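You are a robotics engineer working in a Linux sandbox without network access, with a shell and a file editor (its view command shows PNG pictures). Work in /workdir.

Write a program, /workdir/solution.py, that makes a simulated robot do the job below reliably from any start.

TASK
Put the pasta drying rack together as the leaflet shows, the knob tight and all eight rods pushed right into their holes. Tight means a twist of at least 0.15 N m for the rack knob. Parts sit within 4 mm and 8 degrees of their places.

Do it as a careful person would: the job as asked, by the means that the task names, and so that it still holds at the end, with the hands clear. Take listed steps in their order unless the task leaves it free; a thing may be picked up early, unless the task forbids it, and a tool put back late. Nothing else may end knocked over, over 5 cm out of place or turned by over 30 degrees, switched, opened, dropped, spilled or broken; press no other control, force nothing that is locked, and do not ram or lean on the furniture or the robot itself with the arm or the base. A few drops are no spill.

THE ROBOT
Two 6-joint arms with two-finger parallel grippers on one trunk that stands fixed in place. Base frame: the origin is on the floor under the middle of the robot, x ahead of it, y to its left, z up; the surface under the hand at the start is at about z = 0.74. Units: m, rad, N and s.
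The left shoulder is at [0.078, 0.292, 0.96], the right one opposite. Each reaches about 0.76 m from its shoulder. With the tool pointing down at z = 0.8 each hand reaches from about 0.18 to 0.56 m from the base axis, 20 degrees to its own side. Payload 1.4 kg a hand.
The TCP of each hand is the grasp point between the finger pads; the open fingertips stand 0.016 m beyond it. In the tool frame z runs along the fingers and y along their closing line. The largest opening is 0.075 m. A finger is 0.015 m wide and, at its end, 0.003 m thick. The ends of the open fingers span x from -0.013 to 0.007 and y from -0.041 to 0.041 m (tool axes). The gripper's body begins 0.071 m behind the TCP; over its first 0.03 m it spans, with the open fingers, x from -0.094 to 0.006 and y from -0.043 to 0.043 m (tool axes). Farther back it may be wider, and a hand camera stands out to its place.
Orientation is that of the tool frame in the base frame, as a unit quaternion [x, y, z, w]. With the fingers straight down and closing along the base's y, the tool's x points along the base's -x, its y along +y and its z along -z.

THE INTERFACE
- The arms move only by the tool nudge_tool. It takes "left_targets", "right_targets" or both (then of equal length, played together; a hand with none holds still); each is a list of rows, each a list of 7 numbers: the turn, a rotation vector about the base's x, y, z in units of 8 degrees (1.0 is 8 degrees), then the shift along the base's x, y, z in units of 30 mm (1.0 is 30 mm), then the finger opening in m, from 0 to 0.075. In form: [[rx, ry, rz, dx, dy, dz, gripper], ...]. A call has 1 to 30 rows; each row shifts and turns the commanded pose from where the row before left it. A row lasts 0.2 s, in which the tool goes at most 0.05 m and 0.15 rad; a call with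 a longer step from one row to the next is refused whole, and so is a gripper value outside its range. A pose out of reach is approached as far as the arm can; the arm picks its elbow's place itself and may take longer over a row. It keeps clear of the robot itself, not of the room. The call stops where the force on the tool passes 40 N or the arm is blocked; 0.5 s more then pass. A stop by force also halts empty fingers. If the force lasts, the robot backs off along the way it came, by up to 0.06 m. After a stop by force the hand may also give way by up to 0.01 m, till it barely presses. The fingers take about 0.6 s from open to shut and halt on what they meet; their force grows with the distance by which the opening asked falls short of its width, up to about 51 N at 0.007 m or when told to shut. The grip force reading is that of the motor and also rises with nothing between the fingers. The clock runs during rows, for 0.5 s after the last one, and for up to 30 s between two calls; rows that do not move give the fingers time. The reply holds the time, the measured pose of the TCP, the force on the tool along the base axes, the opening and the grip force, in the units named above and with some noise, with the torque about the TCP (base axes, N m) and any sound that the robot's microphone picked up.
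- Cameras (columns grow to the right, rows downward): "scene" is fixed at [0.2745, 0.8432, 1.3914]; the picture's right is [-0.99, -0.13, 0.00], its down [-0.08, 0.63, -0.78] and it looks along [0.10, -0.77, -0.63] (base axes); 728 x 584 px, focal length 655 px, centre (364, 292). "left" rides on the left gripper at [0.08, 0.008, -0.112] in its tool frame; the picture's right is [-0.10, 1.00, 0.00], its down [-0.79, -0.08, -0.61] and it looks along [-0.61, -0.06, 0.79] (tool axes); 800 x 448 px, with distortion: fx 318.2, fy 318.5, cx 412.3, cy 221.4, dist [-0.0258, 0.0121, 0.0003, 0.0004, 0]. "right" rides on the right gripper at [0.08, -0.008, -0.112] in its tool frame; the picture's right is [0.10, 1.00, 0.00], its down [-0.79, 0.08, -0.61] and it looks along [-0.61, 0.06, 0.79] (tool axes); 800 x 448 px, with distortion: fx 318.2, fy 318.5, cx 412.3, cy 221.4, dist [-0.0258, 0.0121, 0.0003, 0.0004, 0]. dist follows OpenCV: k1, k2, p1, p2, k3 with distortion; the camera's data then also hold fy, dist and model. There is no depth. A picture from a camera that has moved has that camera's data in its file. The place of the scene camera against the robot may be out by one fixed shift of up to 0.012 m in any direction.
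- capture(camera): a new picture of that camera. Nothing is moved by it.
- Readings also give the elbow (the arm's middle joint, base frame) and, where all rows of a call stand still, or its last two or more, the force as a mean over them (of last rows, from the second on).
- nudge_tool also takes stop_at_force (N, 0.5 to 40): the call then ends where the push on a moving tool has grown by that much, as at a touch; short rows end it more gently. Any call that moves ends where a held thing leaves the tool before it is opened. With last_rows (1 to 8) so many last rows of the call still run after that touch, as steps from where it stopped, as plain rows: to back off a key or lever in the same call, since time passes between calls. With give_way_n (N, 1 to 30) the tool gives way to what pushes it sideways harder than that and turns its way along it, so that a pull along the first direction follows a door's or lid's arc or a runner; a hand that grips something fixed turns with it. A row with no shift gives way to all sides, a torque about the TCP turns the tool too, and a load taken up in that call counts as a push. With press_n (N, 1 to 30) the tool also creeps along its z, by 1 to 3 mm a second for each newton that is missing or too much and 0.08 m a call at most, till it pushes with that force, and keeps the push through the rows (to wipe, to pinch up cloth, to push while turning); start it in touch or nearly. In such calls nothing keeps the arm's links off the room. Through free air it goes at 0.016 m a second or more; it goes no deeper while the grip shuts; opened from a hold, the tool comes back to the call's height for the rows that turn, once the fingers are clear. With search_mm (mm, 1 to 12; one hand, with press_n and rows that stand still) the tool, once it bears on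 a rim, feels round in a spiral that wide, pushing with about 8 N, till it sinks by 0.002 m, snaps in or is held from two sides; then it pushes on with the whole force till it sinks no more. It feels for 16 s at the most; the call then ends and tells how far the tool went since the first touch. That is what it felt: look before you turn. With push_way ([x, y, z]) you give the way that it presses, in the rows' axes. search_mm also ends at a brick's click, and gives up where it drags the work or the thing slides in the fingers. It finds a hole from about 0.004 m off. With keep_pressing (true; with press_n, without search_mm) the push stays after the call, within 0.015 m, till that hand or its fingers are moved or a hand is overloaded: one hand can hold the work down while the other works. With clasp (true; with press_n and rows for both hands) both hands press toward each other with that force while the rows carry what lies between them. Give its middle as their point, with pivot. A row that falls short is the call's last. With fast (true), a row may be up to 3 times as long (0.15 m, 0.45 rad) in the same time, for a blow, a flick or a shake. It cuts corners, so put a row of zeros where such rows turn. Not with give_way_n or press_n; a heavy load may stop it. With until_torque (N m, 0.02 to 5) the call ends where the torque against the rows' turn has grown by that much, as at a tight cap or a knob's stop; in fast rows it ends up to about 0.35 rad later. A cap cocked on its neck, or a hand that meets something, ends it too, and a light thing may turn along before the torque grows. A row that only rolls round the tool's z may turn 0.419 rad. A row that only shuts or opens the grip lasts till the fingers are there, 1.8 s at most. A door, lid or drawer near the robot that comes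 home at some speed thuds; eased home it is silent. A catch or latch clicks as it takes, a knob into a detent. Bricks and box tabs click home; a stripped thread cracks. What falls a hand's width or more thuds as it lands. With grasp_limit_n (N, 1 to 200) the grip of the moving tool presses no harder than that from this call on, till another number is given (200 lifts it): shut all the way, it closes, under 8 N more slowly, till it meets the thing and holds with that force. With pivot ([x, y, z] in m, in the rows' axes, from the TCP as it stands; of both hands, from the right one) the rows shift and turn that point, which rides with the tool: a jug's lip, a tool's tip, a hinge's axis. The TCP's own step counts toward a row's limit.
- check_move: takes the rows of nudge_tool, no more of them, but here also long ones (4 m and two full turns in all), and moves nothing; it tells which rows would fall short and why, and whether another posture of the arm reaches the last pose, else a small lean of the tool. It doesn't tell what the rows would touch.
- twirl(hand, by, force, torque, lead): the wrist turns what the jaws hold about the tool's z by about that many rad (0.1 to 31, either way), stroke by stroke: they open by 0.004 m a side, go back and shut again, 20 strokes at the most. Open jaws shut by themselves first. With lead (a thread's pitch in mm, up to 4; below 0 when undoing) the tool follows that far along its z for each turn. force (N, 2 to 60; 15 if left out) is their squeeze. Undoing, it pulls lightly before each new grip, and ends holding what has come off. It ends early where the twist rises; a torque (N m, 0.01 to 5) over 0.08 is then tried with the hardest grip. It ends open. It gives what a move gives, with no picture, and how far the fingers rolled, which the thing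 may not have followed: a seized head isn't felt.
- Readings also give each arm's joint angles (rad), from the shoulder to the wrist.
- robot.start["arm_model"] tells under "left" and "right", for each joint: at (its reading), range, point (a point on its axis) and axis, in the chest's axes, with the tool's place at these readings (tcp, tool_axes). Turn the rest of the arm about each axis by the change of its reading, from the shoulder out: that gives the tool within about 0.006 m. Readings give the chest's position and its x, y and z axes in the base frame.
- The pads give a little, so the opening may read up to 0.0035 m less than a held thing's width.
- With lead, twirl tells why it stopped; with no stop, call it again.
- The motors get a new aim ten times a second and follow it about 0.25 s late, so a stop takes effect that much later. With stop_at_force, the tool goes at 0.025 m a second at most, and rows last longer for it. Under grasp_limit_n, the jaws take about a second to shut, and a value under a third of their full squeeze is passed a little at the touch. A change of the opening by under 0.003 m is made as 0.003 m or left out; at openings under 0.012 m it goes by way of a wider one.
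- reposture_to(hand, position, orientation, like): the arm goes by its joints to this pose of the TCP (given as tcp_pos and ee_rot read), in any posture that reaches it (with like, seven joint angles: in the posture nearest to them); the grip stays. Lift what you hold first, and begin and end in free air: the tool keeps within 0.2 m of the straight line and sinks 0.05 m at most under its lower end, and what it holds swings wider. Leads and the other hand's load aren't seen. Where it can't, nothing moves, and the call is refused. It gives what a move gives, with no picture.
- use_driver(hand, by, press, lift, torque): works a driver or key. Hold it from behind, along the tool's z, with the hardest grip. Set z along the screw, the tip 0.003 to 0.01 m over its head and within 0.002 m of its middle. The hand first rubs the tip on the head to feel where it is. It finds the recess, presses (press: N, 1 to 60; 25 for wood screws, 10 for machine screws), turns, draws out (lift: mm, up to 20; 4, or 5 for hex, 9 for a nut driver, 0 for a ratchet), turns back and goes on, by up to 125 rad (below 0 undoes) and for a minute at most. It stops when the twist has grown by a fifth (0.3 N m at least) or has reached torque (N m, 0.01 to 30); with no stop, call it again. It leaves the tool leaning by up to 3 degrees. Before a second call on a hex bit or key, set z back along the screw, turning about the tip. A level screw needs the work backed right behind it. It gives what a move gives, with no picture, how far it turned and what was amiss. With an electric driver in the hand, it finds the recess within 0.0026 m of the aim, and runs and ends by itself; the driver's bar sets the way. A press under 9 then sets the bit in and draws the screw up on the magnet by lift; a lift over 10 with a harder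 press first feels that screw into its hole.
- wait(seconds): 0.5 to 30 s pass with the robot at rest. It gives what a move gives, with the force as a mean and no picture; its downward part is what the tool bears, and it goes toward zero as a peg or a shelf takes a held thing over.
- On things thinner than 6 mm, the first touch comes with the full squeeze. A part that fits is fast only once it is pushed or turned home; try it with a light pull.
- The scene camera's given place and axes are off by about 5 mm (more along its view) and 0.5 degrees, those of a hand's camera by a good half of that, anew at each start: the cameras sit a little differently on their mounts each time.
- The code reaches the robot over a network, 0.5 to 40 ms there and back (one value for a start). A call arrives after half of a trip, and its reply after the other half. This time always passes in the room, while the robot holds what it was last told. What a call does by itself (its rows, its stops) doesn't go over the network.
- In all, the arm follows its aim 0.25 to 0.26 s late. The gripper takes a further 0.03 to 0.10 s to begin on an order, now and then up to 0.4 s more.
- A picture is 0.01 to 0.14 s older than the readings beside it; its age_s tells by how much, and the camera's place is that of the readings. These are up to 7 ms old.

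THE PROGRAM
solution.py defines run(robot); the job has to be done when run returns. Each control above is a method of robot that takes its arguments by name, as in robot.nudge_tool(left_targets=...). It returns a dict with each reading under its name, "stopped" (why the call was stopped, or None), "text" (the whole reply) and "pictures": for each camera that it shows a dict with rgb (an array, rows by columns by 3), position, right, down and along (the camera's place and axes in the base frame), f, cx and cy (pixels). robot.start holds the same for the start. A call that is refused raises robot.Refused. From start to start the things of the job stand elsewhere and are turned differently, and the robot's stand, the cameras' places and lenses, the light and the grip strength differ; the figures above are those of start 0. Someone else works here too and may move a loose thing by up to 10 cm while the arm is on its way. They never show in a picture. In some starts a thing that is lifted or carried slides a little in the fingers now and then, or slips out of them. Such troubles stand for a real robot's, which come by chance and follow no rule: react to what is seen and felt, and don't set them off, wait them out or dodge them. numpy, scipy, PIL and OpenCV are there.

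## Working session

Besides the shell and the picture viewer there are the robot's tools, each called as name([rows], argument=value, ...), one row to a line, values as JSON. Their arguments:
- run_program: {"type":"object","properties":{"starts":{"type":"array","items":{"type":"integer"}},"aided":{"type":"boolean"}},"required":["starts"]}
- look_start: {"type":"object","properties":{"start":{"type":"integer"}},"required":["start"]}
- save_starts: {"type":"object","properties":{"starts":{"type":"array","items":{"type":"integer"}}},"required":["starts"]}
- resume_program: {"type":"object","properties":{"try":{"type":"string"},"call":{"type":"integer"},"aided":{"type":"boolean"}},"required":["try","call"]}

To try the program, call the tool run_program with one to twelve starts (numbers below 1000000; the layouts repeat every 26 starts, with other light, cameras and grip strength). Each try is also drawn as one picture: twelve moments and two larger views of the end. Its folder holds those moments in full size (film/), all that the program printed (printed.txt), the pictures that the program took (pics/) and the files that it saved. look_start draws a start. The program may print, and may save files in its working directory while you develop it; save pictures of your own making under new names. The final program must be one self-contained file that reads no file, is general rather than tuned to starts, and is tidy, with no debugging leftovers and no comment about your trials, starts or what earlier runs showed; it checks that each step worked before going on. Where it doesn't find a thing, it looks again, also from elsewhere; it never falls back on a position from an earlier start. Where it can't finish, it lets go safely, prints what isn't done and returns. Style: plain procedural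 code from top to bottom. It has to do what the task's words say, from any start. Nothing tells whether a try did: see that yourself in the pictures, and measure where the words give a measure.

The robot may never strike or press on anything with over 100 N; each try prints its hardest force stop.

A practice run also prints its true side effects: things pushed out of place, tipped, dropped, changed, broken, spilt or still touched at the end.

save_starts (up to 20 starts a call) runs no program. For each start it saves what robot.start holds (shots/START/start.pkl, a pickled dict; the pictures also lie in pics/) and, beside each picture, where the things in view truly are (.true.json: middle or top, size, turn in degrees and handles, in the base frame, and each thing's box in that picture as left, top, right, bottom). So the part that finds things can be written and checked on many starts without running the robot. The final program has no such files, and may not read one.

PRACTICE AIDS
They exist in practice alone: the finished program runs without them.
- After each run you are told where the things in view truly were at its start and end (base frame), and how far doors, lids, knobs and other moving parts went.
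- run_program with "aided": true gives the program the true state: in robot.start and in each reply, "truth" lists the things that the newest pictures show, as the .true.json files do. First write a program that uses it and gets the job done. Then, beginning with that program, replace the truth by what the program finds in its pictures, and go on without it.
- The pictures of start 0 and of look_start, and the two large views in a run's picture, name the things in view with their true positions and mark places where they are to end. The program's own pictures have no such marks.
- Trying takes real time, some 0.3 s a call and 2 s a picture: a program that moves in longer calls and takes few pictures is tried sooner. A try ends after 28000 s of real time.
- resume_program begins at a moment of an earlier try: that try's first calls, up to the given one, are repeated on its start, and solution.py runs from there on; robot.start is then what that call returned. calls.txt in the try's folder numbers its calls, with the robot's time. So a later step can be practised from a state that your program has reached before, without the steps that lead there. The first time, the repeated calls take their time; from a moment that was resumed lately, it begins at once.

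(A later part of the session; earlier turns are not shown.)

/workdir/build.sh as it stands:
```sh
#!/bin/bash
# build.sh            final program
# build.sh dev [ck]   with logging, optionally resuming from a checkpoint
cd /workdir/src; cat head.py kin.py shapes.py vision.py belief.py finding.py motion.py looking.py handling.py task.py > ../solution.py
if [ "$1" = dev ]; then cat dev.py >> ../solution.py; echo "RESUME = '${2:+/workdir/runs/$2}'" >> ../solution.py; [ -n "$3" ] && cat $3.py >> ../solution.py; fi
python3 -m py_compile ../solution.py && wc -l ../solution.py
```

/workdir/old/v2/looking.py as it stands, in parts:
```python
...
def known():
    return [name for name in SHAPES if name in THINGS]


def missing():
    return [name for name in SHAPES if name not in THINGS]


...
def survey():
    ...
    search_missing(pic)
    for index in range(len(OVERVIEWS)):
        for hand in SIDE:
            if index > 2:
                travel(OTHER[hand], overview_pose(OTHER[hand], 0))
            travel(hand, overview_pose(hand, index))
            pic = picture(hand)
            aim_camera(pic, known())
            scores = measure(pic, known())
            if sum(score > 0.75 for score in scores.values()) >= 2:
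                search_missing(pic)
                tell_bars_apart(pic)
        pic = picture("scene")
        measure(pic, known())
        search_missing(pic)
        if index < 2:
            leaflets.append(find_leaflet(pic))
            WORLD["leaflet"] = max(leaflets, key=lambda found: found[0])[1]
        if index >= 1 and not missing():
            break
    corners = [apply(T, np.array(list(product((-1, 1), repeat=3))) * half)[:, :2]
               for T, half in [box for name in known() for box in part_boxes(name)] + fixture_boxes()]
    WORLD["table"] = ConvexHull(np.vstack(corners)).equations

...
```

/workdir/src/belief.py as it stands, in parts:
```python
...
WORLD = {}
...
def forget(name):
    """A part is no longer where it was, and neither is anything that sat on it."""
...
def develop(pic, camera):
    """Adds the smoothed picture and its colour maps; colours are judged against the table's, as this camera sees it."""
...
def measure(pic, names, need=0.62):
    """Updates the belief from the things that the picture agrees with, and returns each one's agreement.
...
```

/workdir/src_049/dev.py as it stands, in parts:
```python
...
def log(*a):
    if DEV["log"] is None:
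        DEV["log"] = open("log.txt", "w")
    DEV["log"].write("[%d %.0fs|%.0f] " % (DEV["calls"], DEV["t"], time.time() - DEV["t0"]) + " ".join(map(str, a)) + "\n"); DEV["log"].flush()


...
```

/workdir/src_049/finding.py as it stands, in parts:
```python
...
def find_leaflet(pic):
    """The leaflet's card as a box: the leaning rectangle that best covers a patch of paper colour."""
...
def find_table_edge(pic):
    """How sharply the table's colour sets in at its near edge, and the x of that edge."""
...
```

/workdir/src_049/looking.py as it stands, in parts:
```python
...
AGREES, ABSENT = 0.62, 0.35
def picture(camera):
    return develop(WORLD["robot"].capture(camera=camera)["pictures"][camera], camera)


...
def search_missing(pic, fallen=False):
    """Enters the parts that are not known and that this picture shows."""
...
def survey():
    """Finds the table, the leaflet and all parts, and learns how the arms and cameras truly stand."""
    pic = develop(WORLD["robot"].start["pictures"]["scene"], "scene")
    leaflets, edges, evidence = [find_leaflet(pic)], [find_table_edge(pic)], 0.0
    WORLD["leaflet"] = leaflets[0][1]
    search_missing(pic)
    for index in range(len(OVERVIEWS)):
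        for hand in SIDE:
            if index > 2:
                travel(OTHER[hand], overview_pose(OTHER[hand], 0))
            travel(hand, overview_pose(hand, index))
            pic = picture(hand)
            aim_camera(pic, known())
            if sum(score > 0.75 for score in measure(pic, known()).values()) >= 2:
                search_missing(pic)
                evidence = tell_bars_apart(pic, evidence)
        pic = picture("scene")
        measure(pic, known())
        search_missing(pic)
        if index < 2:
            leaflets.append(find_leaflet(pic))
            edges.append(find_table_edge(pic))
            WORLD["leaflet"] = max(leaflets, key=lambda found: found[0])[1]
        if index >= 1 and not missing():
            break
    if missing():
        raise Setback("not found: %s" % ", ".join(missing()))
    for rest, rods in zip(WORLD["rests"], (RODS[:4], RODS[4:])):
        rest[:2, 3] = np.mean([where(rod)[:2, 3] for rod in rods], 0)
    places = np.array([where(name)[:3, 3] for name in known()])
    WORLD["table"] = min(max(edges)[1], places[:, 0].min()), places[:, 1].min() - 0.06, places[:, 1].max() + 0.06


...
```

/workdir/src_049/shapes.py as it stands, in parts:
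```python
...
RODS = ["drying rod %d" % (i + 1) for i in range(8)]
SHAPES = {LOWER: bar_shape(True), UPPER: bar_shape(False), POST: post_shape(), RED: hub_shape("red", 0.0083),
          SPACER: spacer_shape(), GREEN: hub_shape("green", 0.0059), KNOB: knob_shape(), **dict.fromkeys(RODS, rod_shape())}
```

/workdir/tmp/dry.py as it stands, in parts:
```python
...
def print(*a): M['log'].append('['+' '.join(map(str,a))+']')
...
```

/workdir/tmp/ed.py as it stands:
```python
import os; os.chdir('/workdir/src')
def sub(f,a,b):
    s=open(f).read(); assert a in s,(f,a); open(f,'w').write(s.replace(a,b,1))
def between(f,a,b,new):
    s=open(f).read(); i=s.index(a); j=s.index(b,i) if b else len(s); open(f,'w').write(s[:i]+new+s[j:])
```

run_program(starts=[225])

```text
start 225: the program ran to its end; ended at 84 s after 36 calls; force stops 0; side effects: none; picture: runs/053_start225/film.png
truly, at the start (base frame, m): lower foot bar middle [0.443, -0.143, 0.754], turned -164.0 degrees; upper foot bar middle [0.276, -0.059, 0.754], turned 91.0 degrees; rack post middle [0.461, 0.118, 0.753], turned -80.0 degrees; red hub middle [0.335, -0.281, 0.752], turned -11.0 degrees; white spacer middle [0.592, -0.363, 0.757], turned -1.0 degrees; green hub middle [0.402, -0.029, 0.752], turned -64.0 degrees; drying rod middle [0.424, 0.301, 0.759], turned -104.0 degrees; drying rod middle [0.465, 0.291, 0.759], turned -104.0 degrees; drying rod middle [0.506, 0.28, 0.759], turned -104.0 degrees; drying rod middle [0.547, 0.27, 0.759], turned -104.0 degrees; drying rod middle [0.355, -0.426, 0.759], turned -105.0 degrees; drying rod middle [0.396, -0.437, 0.759], turned -105.0 degrees; drying rod middle [0.437, -0.448, 0.759], turned -105.0 degrees; drying rod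 middle [0.477, -0.46, 0.759], turned -105.0 degrees; rack knob middle [0.563, -0.25, 0.756], turned 68.0 degrees; rod rest middle [0.416, -0.443, 0.75], turned -105.0 degrees
truly, at the end (base frame, m): lower foot bar middle [0.443, -0.143, 0.754], turned -164.0 degrees; upper foot bar middle [0.276, -0.059, 0.754], turned 91.0 degrees; rack post middle [0.461, 0.118, 0.753], turned -80.0 degrees; red hub middle [0.335, -0.281, 0.752], turned -11.0 degrees; white spacer middle [0.592, -0.363, 0.757], turned -1.0 degrees; green hub middle [0.402, -0.029, 0.752], turned -64.0 degrees; drying rod middle [0.424, 0.301, 0.759], turned -104.0 degrees; drying rod middle [0.465, 0.291, 0.759], turned -104.0 degrees; drying rod middle [0.506, 0.28, 0.759], turned -104.0 degrees; drying rod middle [0.547, 0.27, 0.759], turned -104.0 degrees; drying rod middle [0.355, -0.426, 0.759], turned -105.0 degrees; drying rod middle [0.396, -0.437, 0.759], turned -105.0 degrees; drying rod middle [0.437, -0.448, 0.759], turned -105.0 degrees; drying rod middle [0.477, -0.46, 0.759], turned -105.0 degrees; rack knob middle [0.563, -0.25, 0.756], turned 68.0 degrees; rod rest middle [0.416, -0.443, 0.75], turned -105.0 degrees
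LO [ 444. -147.  754.] UP [277. -61. 754.] PO [463. 114. 753.] RE [ 335. -283.  752.] SP [ 591. -367.  757.] GR [403. -32. 752.] KN [ 357. -383.  756.] r1 [550. 266. 759.] r2 [510. 276. 759.] r3 [468. 287. 759.] r4 [427. 298. 759.] missing ['drying rod 5', 'drying rod 6', 'drying rod 7', 'drying rod 8'] calls 36
```

```bash
cd /workdir; cut -c1-190 runs/053_start225/log.txt | head -34; grep -n "def search_missing" -A12 src/looking.py | head -3; ls shots | wc -l; ls tmp/*.py | tr '\n' ' '
```

```text
[0 0s|0] SURVEY
[0 0s|3]   enter r1 [554.9 262.3 759. ] [-58.7  75.4  58.7]
[0 0s|3]   enter r2 [513.9 272.8 759. ] [-58.7  75.4  58.7]
[0 0s|3]   enter r3 [472.8 283.2 759. ] [-58.7  75.4  58.7]
[0 0s|3]   enter r4 [431.8 293.6 759. ] [-58.7  75.4  58.7]
[0 0s|7]   enter UP [280. -68. 754.] [ 0.   0.  90.5]
[0 0s|7]   enter LO [ 449.  -154.4  754. ] [ 0.   0.  15.4]
[0 0s|7]   enter GR [407.7 -39.7 752. ] [ 0.   0.  25.9]
[0 0s|7]   enter RE [ 339.6 -294.4  752. ] [ 0.   0.  78.6]
[0 0s|7]   enter PO [468.  109.7 753. ] [-8.  89.7  8. ]
[0 0s|7]   enter KN [ 360. -390.  756.] [0. 0. 0.]
[0 0s|8]   see scene LO 0.98/12.4 UP 0.99/10.5 PO 0.96/10.9 RE 0.95/14.1 GR 0.97/12.1 KN 0.67/11.5 r1 0.90/10.3 r2 0.87/10.1 r3 0.89/10.7 r4 0.86/10.3 | 
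[2 9s|14]   see left LO 0.91/9.5 UP 0.98/8.6 PO 0.92/6.5 RE 0.96/11.6 GR 0.98/8.0 KN 0.54/13.2 r1 0.83/6.2 r2 0.79/6.0 r3 0.82/6.2 r4 0.84/6.6 | 
[2 9s|16]   enter SP [ 595.4 -371.6  757. ] [ 0.   0.  89.2]
[2 9s|16]   see left SP 0.98/0.8 | 
[4 15s|21]   see right LO 0.92/14.2 UP 0.77/11.4 PO 0.88/14.9 RE 0.94/12.2 GR 0.91/13.3 KN 0.52/12.2 r1 0.90/17.7 r2 0.90/16.5 r3 0.90/15.2 r4 0.91/14.2 | 
[5 15s|25]   see scene LO 0.96/0.4 UP 0.98/0.4 PO 0.95/0.5 RE 0.89/0.3 GR 0.97/0.5 r1 0.90/0.5 r2 0.87/0.5 r3 0.89/0.6 r4 0.92/0.6 | 
[7 23s|30]   see left LO 0.97/2.0 UP 0.98/1.6 PO 0.91/1.8 RE 0.91/1.9 GR 0.92/1.8 KN 0.52/2.1 r1 0.88/2.1 r2 0.86/2.2 r3 0.86/1.9 r4 0.86/1.8 | 
[9 27s|36]   see right LO 0.91/4.6 UP 0.97/4.9 PO 0.89/4.4 SP 0.96/5.1 GR 0.92/4.6 | 
[10 27s|39]   see scene LO 0.89/0.3 UP 0.99/0.2 PO 0.97/0.3 RE 0.92/0.2 SP 0.94/0.3 GR 0.96/0.3 r1 0.92/0.4 r2 0.86/0.4 r3 0.90/0.4 r4 0.92/0.3 | 
[12 34s|44]   see left PO 0.95/1.9 GR 0.95/2.4 r1 0.86/1.8 r2 0.87/1.8 r3 0.88/1.7 r4 0.87/1.8 | 
[14 38s|50]   see right LO 0.94/1.4 RE 0.99/1.2 SP 0.96/2.3 GR 0.96/1.7 KN 0.45/1.3 | 
[15 38s|53]   see scene UP 0.98/0.1 PO 0.94/0.1 GR 0.94/0.1 r1 0.87/0.1 r2 0.84/0.1 r3 0.88/0.1 r4 0.92/0.1 | 
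[18 46s|59]   see left LO 0.97/0.8 PO 0.96/0.6 RE 0.96/0.8 SP 0.97/0.9 GR 0.99/0.7 KN 0.42/0.9 r1 0.86/0.7 | 
[21 52s|67]   see right LO 0.98/2.4 PO 0.91/2.1 SP 0.96/3.1 GR 0.98/2.3 r1 0.95/1.9 r2 0.90/2.0 r3 0.90/2.1 r4 0.92/2.2 | 
[22 52s|70]   see scene LO 0.95/0.1 UP 0.98/0.1 PO 0.97/0.1 RE 0.86/0.1 GR 0.97/0.1 r1 0.90/0.1 r2 0.85/0.1 r3 0.90/0.1 r4 0.91/0.1 | 
[25 60s|76]   see left LO 0.84/1.2 UP 0.98/1.2 PO 0.90/0.9 GR 0.98/1.1 r1 0.86/0.8 r2 0.83/0.9 r3 0.78/0.8 r4 0.79/0.9 | 
[28 66s|82]   see right LO 0.86/0.2 UP 0.92/0.2 PO 0.84/0.5 RE 0.92/0.2 SP 0.93/0.6 GR 0.91/0.2 | 
[29 66s|86]   see scene LO 0.96/0.1 UP 0.98/0.1 PO 0.95/0.1 RE 0.84/0.1 GR 0.97/0.1 r1 0.91/0.1 r2 0.84/0.1 r3 0.89/0.1 r4 0.91/0.1 | 
[32 75s|92]   see left LO 0.92/1.2 UP 0.98/1.4 PO 0.84/1.1 SP 0.97/1.2 GR 0.97/1.2 r1 0.84/1.2 r2 0.85/1.2 r3 0.84/1.2 r4 0.85/1.1 | 
[35 80s|99]   see right LO 0.87/1.9 UP 0.99/1.9 PO 0.88/2.5 RE 0.96/1.5 SP 0.92/1.7 GR 0.93/2.1 KN 0.26/1.3 r1 0.94/2.9 r2 0.90/2.9 r3 0.89/2.9 r4 0.87/2.8 | 
[36 80s|104]   see scene LO 0.96/0.1 UP 0.98/0.1 PO 0.97/0.1 GR 0.96/0.1 r1 0.90/0.1 r2 0.86/0.1 r3 0.88/0.1 r4 0.90/0.1 | 
[36 80s|106] RESTS ['[493.3 278.  740. ] [ 0.   0.  75.7]'] {'LO': '[ 443.6 -146.7  754. ] [-0.  -0.  15.5]', 'UP': '[277.1 -61.3 754. ] [-0.   0.  90.3]', 'PO': '[463.1 114.5 753. ] [-7.9 8
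19:def search_missing(pic, fallen=False):
20-    """Enters the parts that are not known and that this picture shows."""
21-    before = known()
26
tmp/att.py tmp/c1.py tmp/c2.py tmp/c3.py tmp/c4.py tmp/c5.py tmp/c6.py tmp/c7.py tmp/col.py tmp/d1.py tmp/d2.py tmp/d3.py tmp/dry.py tmp/e.py tmp/e1.py tmp/e48.py tmp/e49.py tmp/e50.py tmp/e51.py tmp/ed.py tmp/f1.py tmp/f2.py tmp/f3.py tmp/f4.py tmp/far.py tmp/fp1.py tmp/g1.py tmp/g2.py tmp/g3.py tmp/g4.py tmp/g5.py tmp/h1.py tmp/inhand.py tmp/j1.py tmp/k0.py tmp/k1.py tmp/k2.py tmp/kn.py tmp/lib.py tmp/p1.py tmp/p2.py tmp/p3.py tmp/p4.py tmp/p5.py tmp/picl.py tmp/pv.py tmp/pv2.py tmp/q1.py tmp/r1.py tmp/s1.py tmp/sc1.py tmp/slit.py tmp/slit2.py tmp/solution_051.py tmp/st.py tmp/st2.py tmp/stat.py tmp/t1.py tmp/t2.py tmp/t3.py tmp/t51.py tmp/tint1.py tmp/topview.py tmp/tr.py tmp/u1.py tmp/vw.py tmp/vz.py 
```

```bash
cd /workdir; cat > tmp/sv.py <<'E'
import re,glob
n=0
for d in sorted(glob.glob('runs/04[4-9]_*'))+['runs/053_start225']:
    try: L=open(d+'/log.txt').read().split('\n')
    except: continue
    if 'SURVEY' not in L[0]: continue
    n+=1; sure=set(); drops=[]; seen=set(); hands=0
    for l in L:
        if 'choose_site' in l or 'RESTS' in l: break
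        m=re.match(r'\[(\d+) .*see (left|right) (.*)\|',l)
        if m and m.group(1) not in seen:
            seen.add(m.group(1)); hands+=1
            sc={a:float(b) for a,b in re.findall(r'(\w+) ([\d.]+)/',m.group(3))}
            ag={a for a in sc if sc[a]>0.75}
            if len(ag)>=2:
                sure|=ag; drops+=['%s%.2f'%(a,sc[a]) for a in sc if a not in sure and sc[a]<0.62 and a[0]!='r']
    un={'LO','UP','PO','RE','SP','GR','KN'}-sure
    if drops or un: print(d[5:],'handpics',hands,'drops',drops,'unconfirmed',un)
print(n,'surveys')
E
python3 tmp/sv.py; cd src; python3 - <<'E'
exec(open('../tmp/ed.py').read())
sub('looking.py','''    """Finds the table, the leaflet and all parts, and learns how the arms and cameras truly stand."""
    pic = develop(WORLD["robot"].start["pictures"]["scene"], "scene")
    leaflets, edges, evidence = [find_leaflet(pic)], [find_table_edge(pic)], 0.0
''','''    """Finds the table, the leaflet and all parts afresh, and learns how the arms and cameras truly stand.

    A part counts as sure once a second picture shows it too; until then, a picture that does not show it has it looked for again."""
    for name in known():
        forget(name)
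    WORLD["rests"], pic = [], picture("scene")
    leaflets, edges, evidence, sure = [find_leaflet(pic)], [find_table_edge(pic)], 0.0, set(RODS)
''')
sub('looking.py','''            if sum(score > 0.75 for score in measure(pic, known()).values()) >= 2:
                search_missing(pic)
''','''            scores = measure(pic, known())
            agreeing = {name for name in scores if scores[name] > 0.75}
            if len(agreeing) >= 2:
                sure |= agreeing
                for name in [name for name in scores if name not in sure and scores[name] < AGREES]:
                    forget(name)
                search_missing(pic)
''')
sub('looking.py','''        if index >= 1 and not missing():
''','''        if index >= 1 and not missing() and sure == set(SHAPES):
''')
E
cd ..; ./build.sh dev "" x6; grep -n "survey" tmp/dry.py | head
```

```text
047_start57 handpics 4 drops ['GR0.05'] unconfirmed set()
053_start225 handpics 12 drops ['KN0.54', 'KN0.52', 'KN0.52', 'KN0.45', 'KN0.42', 'KN0.26'] unconfirmed {'KN'}
73 surveys
2879 ../solution.py
29:def survey(): pass
```

run_program(starts=[225])

```text
start 225: the program ran to its end; ended at 22 s after 11 calls; force stops 0; side effects: none; picture: runs/054_start225/film.png
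truly, at the start (base frame, m): lower foot bar middle [0.443, -0.143, 0.754], turned -164.0 degrees; upper foot bar middle [0.276, -0.059, 0.754], turned 91.0 degrees; rack post middle [0.461, 0.118, 0.753], turned -80.0 degrees; red hub middle [0.335, -0.281, 0.752], turned -11.0 degrees; white spacer middle [0.592, -0.363, 0.757], turned -1.0 degrees; green hub middle [0.402, -0.029, 0.752], turned -64.0 degrees; drying rod middle [0.424, 0.301, 0.759], turned -104.0 degrees; drying rod middle [0.465, 0.291, 0.759], turned -104.0 degrees; drying rod middle [0.506, 0.28, 0.759], turned -104.0 degrees; drying rod middle [0.547, 0.27, 0.759], turned -104.0 degrees; drying rod middle [0.355, -0.426, 0.759], turned -105.0 degrees; drying rod middle [0.396, -0.437, 0.759], turned -105.0 degrees; drying rod middle [0.437, -0.448, 0.759], turned -105.0 degrees; drying rod middle [0.477, -0.46, 0.759], turned -105.0 degrees; rack knob middle [0.563, -0.25, 0.756], turned 68.0 degrees; rod rest middle [0.416, -0.443, 0.75], turned -105.0 degrees
truly, at the end (base frame, m): lower foot bar middle [0.443, -0.143, 0.754], turned -164.0 degrees; upper foot bar middle [0.276, -0.059, 0.754], turned 91.0 degrees; rack post middle [0.461, 0.118, 0.753], turned -80.0 degrees; red hub middle [0.335, -0.281, 0.752], turned -11.0 degrees; white spacer middle [0.592, -0.363, 0.757], turned -1.0 degrees; green hub middle [0.402, -0.029, 0.752], turned -64.0 degrees; drying rod middle [0.424, 0.301, 0.759], turned -104.0 degrees; drying rod middle [0.465, 0.291, 0.759], turned -104.0 degrees; drying rod middle [0.506, 0.28, 0.759], turned -104.0 degrees; drying rod middle [0.547, 0.27, 0.759], turned -104.0 degrees; drying rod middle [0.355, -0.426, 0.759], turned -105.0 degrees; drying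 rod middle [0.396, -0.437, 0.759], turned -105.0 degrees; drying rod middle [0.437, -0.448, 0.759], turned -105.0 degrees; drying rod middle [0.477, -0.46, 0.759], turned -105.0 degrees; rack knob middle [0.563, -0.25, 0.756], turned 68.0 degrees; rod rest middle [0.486, 0.285, 0.75], turned -104.0 degrees
LO [ 445. -146.  754.] UP [278. -61. 754.] PO [464. 115. 753.] RE [ 336. -283.  752.] SP [ 592. -367.  757.] GR [404. -32. 752.] KN [ 565. -254.  756.] r1 [551. 266. 759.] r2 [510. 277. 759.] r3 [469. 288. 759.] r4 [428. 298. 759.] r5 [ 479. -464.  759.] r6 [ 438. -453.  759.] r7 [ 396. -441.  759.] r8 [ 355. -429.  759.] missing [] calls 11
```

save_starts(starts=[1000,1001,1002,1003,1004,1005,1006,1007,1008,1009,1010,1011,1012,1013,1014,1015,1016,1017,1018,1019])

```text
shots/1000: start.pkl, pics/000_scene.true.json, pics/000_right.true.json, pics/000_left.true.json
shots/1001: start.pkl, pics/000_scene.true.json, pics/000_right.true.json, pics/000_left.true.json
shots/1002: start.pkl, pics/000_scene.true.json, pics/000_right.true.json, pics/000_left.true.json
shots/1003: start.pkl, pics/000_scene.true.json, pics/000_right.true.json, pics/000_left.true.json
shots/1004: start.pkl, pics/000_scene.true.json, pics/000_right.true.json, pics/000_left.true.json
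shots/1005: start.pkl, pics/000_scene.true.json, pics/000_right.true.json, pics/000_left.true.json
shots/1006: start.pkl, pics/000_scene.true.json, pics/000_right.true.json, pics/000_left.true.json
shots/1007: start.pkl, pics/000_scene.true.json, pics/000_right.true.json, pics/000_left.true.json
shots/1008: start.pkl, pics/000_scene.true.json, pics/000_right.true.json, pics/000_left.true.json
shots/1009: start.pkl, pics/000_scene.true.json, pics/000_right.true.json, pics/000_left.true.json
shots/1010: start.pkl, pics/000_scene.true.json, pics/000_right.true.json, pics/000_left.true.json
shots/1011: start.pkl, pics/000_scene.true.json, pics/000_right.true.json, pics/000_left.true.json
shots/1012: start.pkl, pics/000_scene.true.json, pics/000_right.true.json, pics/000_left.true.json
shots/1013: start.pkl, pics/000_scene.true.json, pics/000_right.true.json, pics/000_left.true.json
shots/1014: start.pkl, pics/000_scene.true.json, pics/000_right.true.json, pics/000_left.true.json
shots/1015: start.pkl, pics/000_scene.true.json, pics/000_right.true.json, pics/000_left.true.json
shots/1016: start.pkl, pics/000_scene.true.json, pics/000_right.true.json, pics/000_left.true.json
shots/1017: start.pkl, pics/000_scene.true.json, pics/000_right.true.json, pics/000_left.true.json
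shots/1018: start.pkl, pics/000_scene.true.json, pics/000_right.true.json, pics/000_left.true.json
shots/1019: start.pkl, pics/000_scene.true.json, pics/000_right.true.json, pics/000_left.true.json
```

```bash
cd /workdir && ./build.sh && wc -l solution.py && diff solution.py tmp/solution_051.py; python3 -m pyflakes solution.py 2>/dev/null; ls; ls runs 2>/dev/null | tail -5
```

```text
2702 ../solution.py
2702 solution.py
1512,1518c1512,1514
<     """Finds the table, the leaflet and all parts afresh, and learns how the arms and cameras truly stand.
< 
<     A part counts as sure once a second picture shows it too; until then, a picture that does not show it has it looked for again."""
<     for name in known():
<         forget(name)
<     WORLD["rests"], pic = [], picture("scene")
<     leaflets, edges, evidence, sure = [find_leaflet(pic)], [find_table_edge(pic)], 0.0, set(RODS)
---
>     """Finds the table, the leaflet and all parts, and learns how the arms and cameras truly stand."""
>     pic = develop(WORLD["robot"].start["pictures"]["scene"], "scene")
>     leaflets, edges, evidence = [find_leaflet(pic)], [find_table_edge(pic)], 0.0
1528,1533c1524
<             scores = measure(pic, known())
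<             agreeing = {name for name in scores if scores[name] > 0.75}
<             if len(agreeing) >= 2:
<                 sure |= agreeing
<                 for name in [name for name in scores if name not in sure and scores[name] < AGREES]:
<                     forget(name)
---
>             if sum(score > 0.75 for score in measure(pic, known()).values()) >= 2:
1543c1534
<         if index >= 1 and not missing() and sure == set(SHAPES):
---
>         if index >= 1 and not missing():
__pycache__
build.sh
mont.py
old
pics
runs
shots
solution.py
src
src_047
src_049
start0
tmp
052_start230
052_start232
052_start233
053_start225
054_start225
```

```bash
cd /workdir && cp solution.py tmp/solution_055.py && sed -n 1505,1565p solution.py && grep -n "open(\|pickle\|imwrite\|truth" solution.py | head
```

```text
        if evidence < 0:
            for name, T in poses.items():
                enter(name, T)
    return abs(evidence)


def survey():
    """Finds the table, the leaflet and all parts afresh, and learns how the arms and cameras truly stand.

    A part counts as sure once a second picture shows it too; until then, a picture that does not show it has it looked for again."""
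    for name in known():
        forget(name)
    WORLD["rests"], pic = [], picture("scene")
    leaflets, edges, evidence, sure = [find_leaflet(pic)], [find_table_edge(pic)], 0.0, set(RODS)
    WORLD["leaflet"] = leaflets[0][1]
    search_missing(pic)
    for index in range(len(OVERVIEWS)):
        for hand in SIDE:
            if index > 2:
                travel(OTHER[hand], overview_pose(OTHER[hand], 0))
            travel(hand, overview_pose(hand, index))
            pic = picture(hand)
            aim_camera(pic, known())
            scores = measure(pic, known())
            agreeing = {name for name in scores if scores[name] > 0.75}
            if len(agreeing) >= 2:
                sure |= agreeing
                for name in [name for name in scores if name not in sure and scores[name] < AGREES]:
                    forget(name)
                search_missing(pic)
                evidence = tell_bars_apart(pic, evidence)
        pic = picture("scene")
        measure(pic, known())
        search_missing(pic)
        if index < 2:
            leaflets.append(find_leaflet(pic))
            edges.append(find_table_edge(pic))
            WORLD["leaflet"] = max(leaflets, key=lambda found: found[0])[1]
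        if index >= 1 and not missing() and sure == set(SHAPES):
            break
    if missing():
        raise Setback("not found: %s" % ", ".join(missing()))
    for rest, rods in zip(WORLD["rests"], (RODS[:4], RODS[4:])):
        rest[:2, 3] = np.mean([where(rod)[:2, 3] for rod in rods], 0)
    places = np.array([where(name)[:3, 3] for name in known()])
    WORLD["table"] = min(max(edges)[1], places[:, 0].min()), places[:, 1].min() - 0.06, places[:, 1].max() + 0.06


def compare(pic, names, others=3):
    """Measures the named things in a picture, with a few near them that steady the camera's pose; returns how well they agree."""
    eye = camera_state(pic)[0][:3, 3]
    rest = sorted(view_of(pic, [name for name in known() if name not in names]), key=lambda name: np.linalg.norm(where(name)[:3, 3] - eye))
    scores = measure(pic, list(names) + rest[:others], AGREES)
    return [scores.get(name, 0.0) for name in names]


def look(camera, names):
    return compare(picture(camera), names)


def viewing_pose(hand, point, heading, lean, distance, angle):
```

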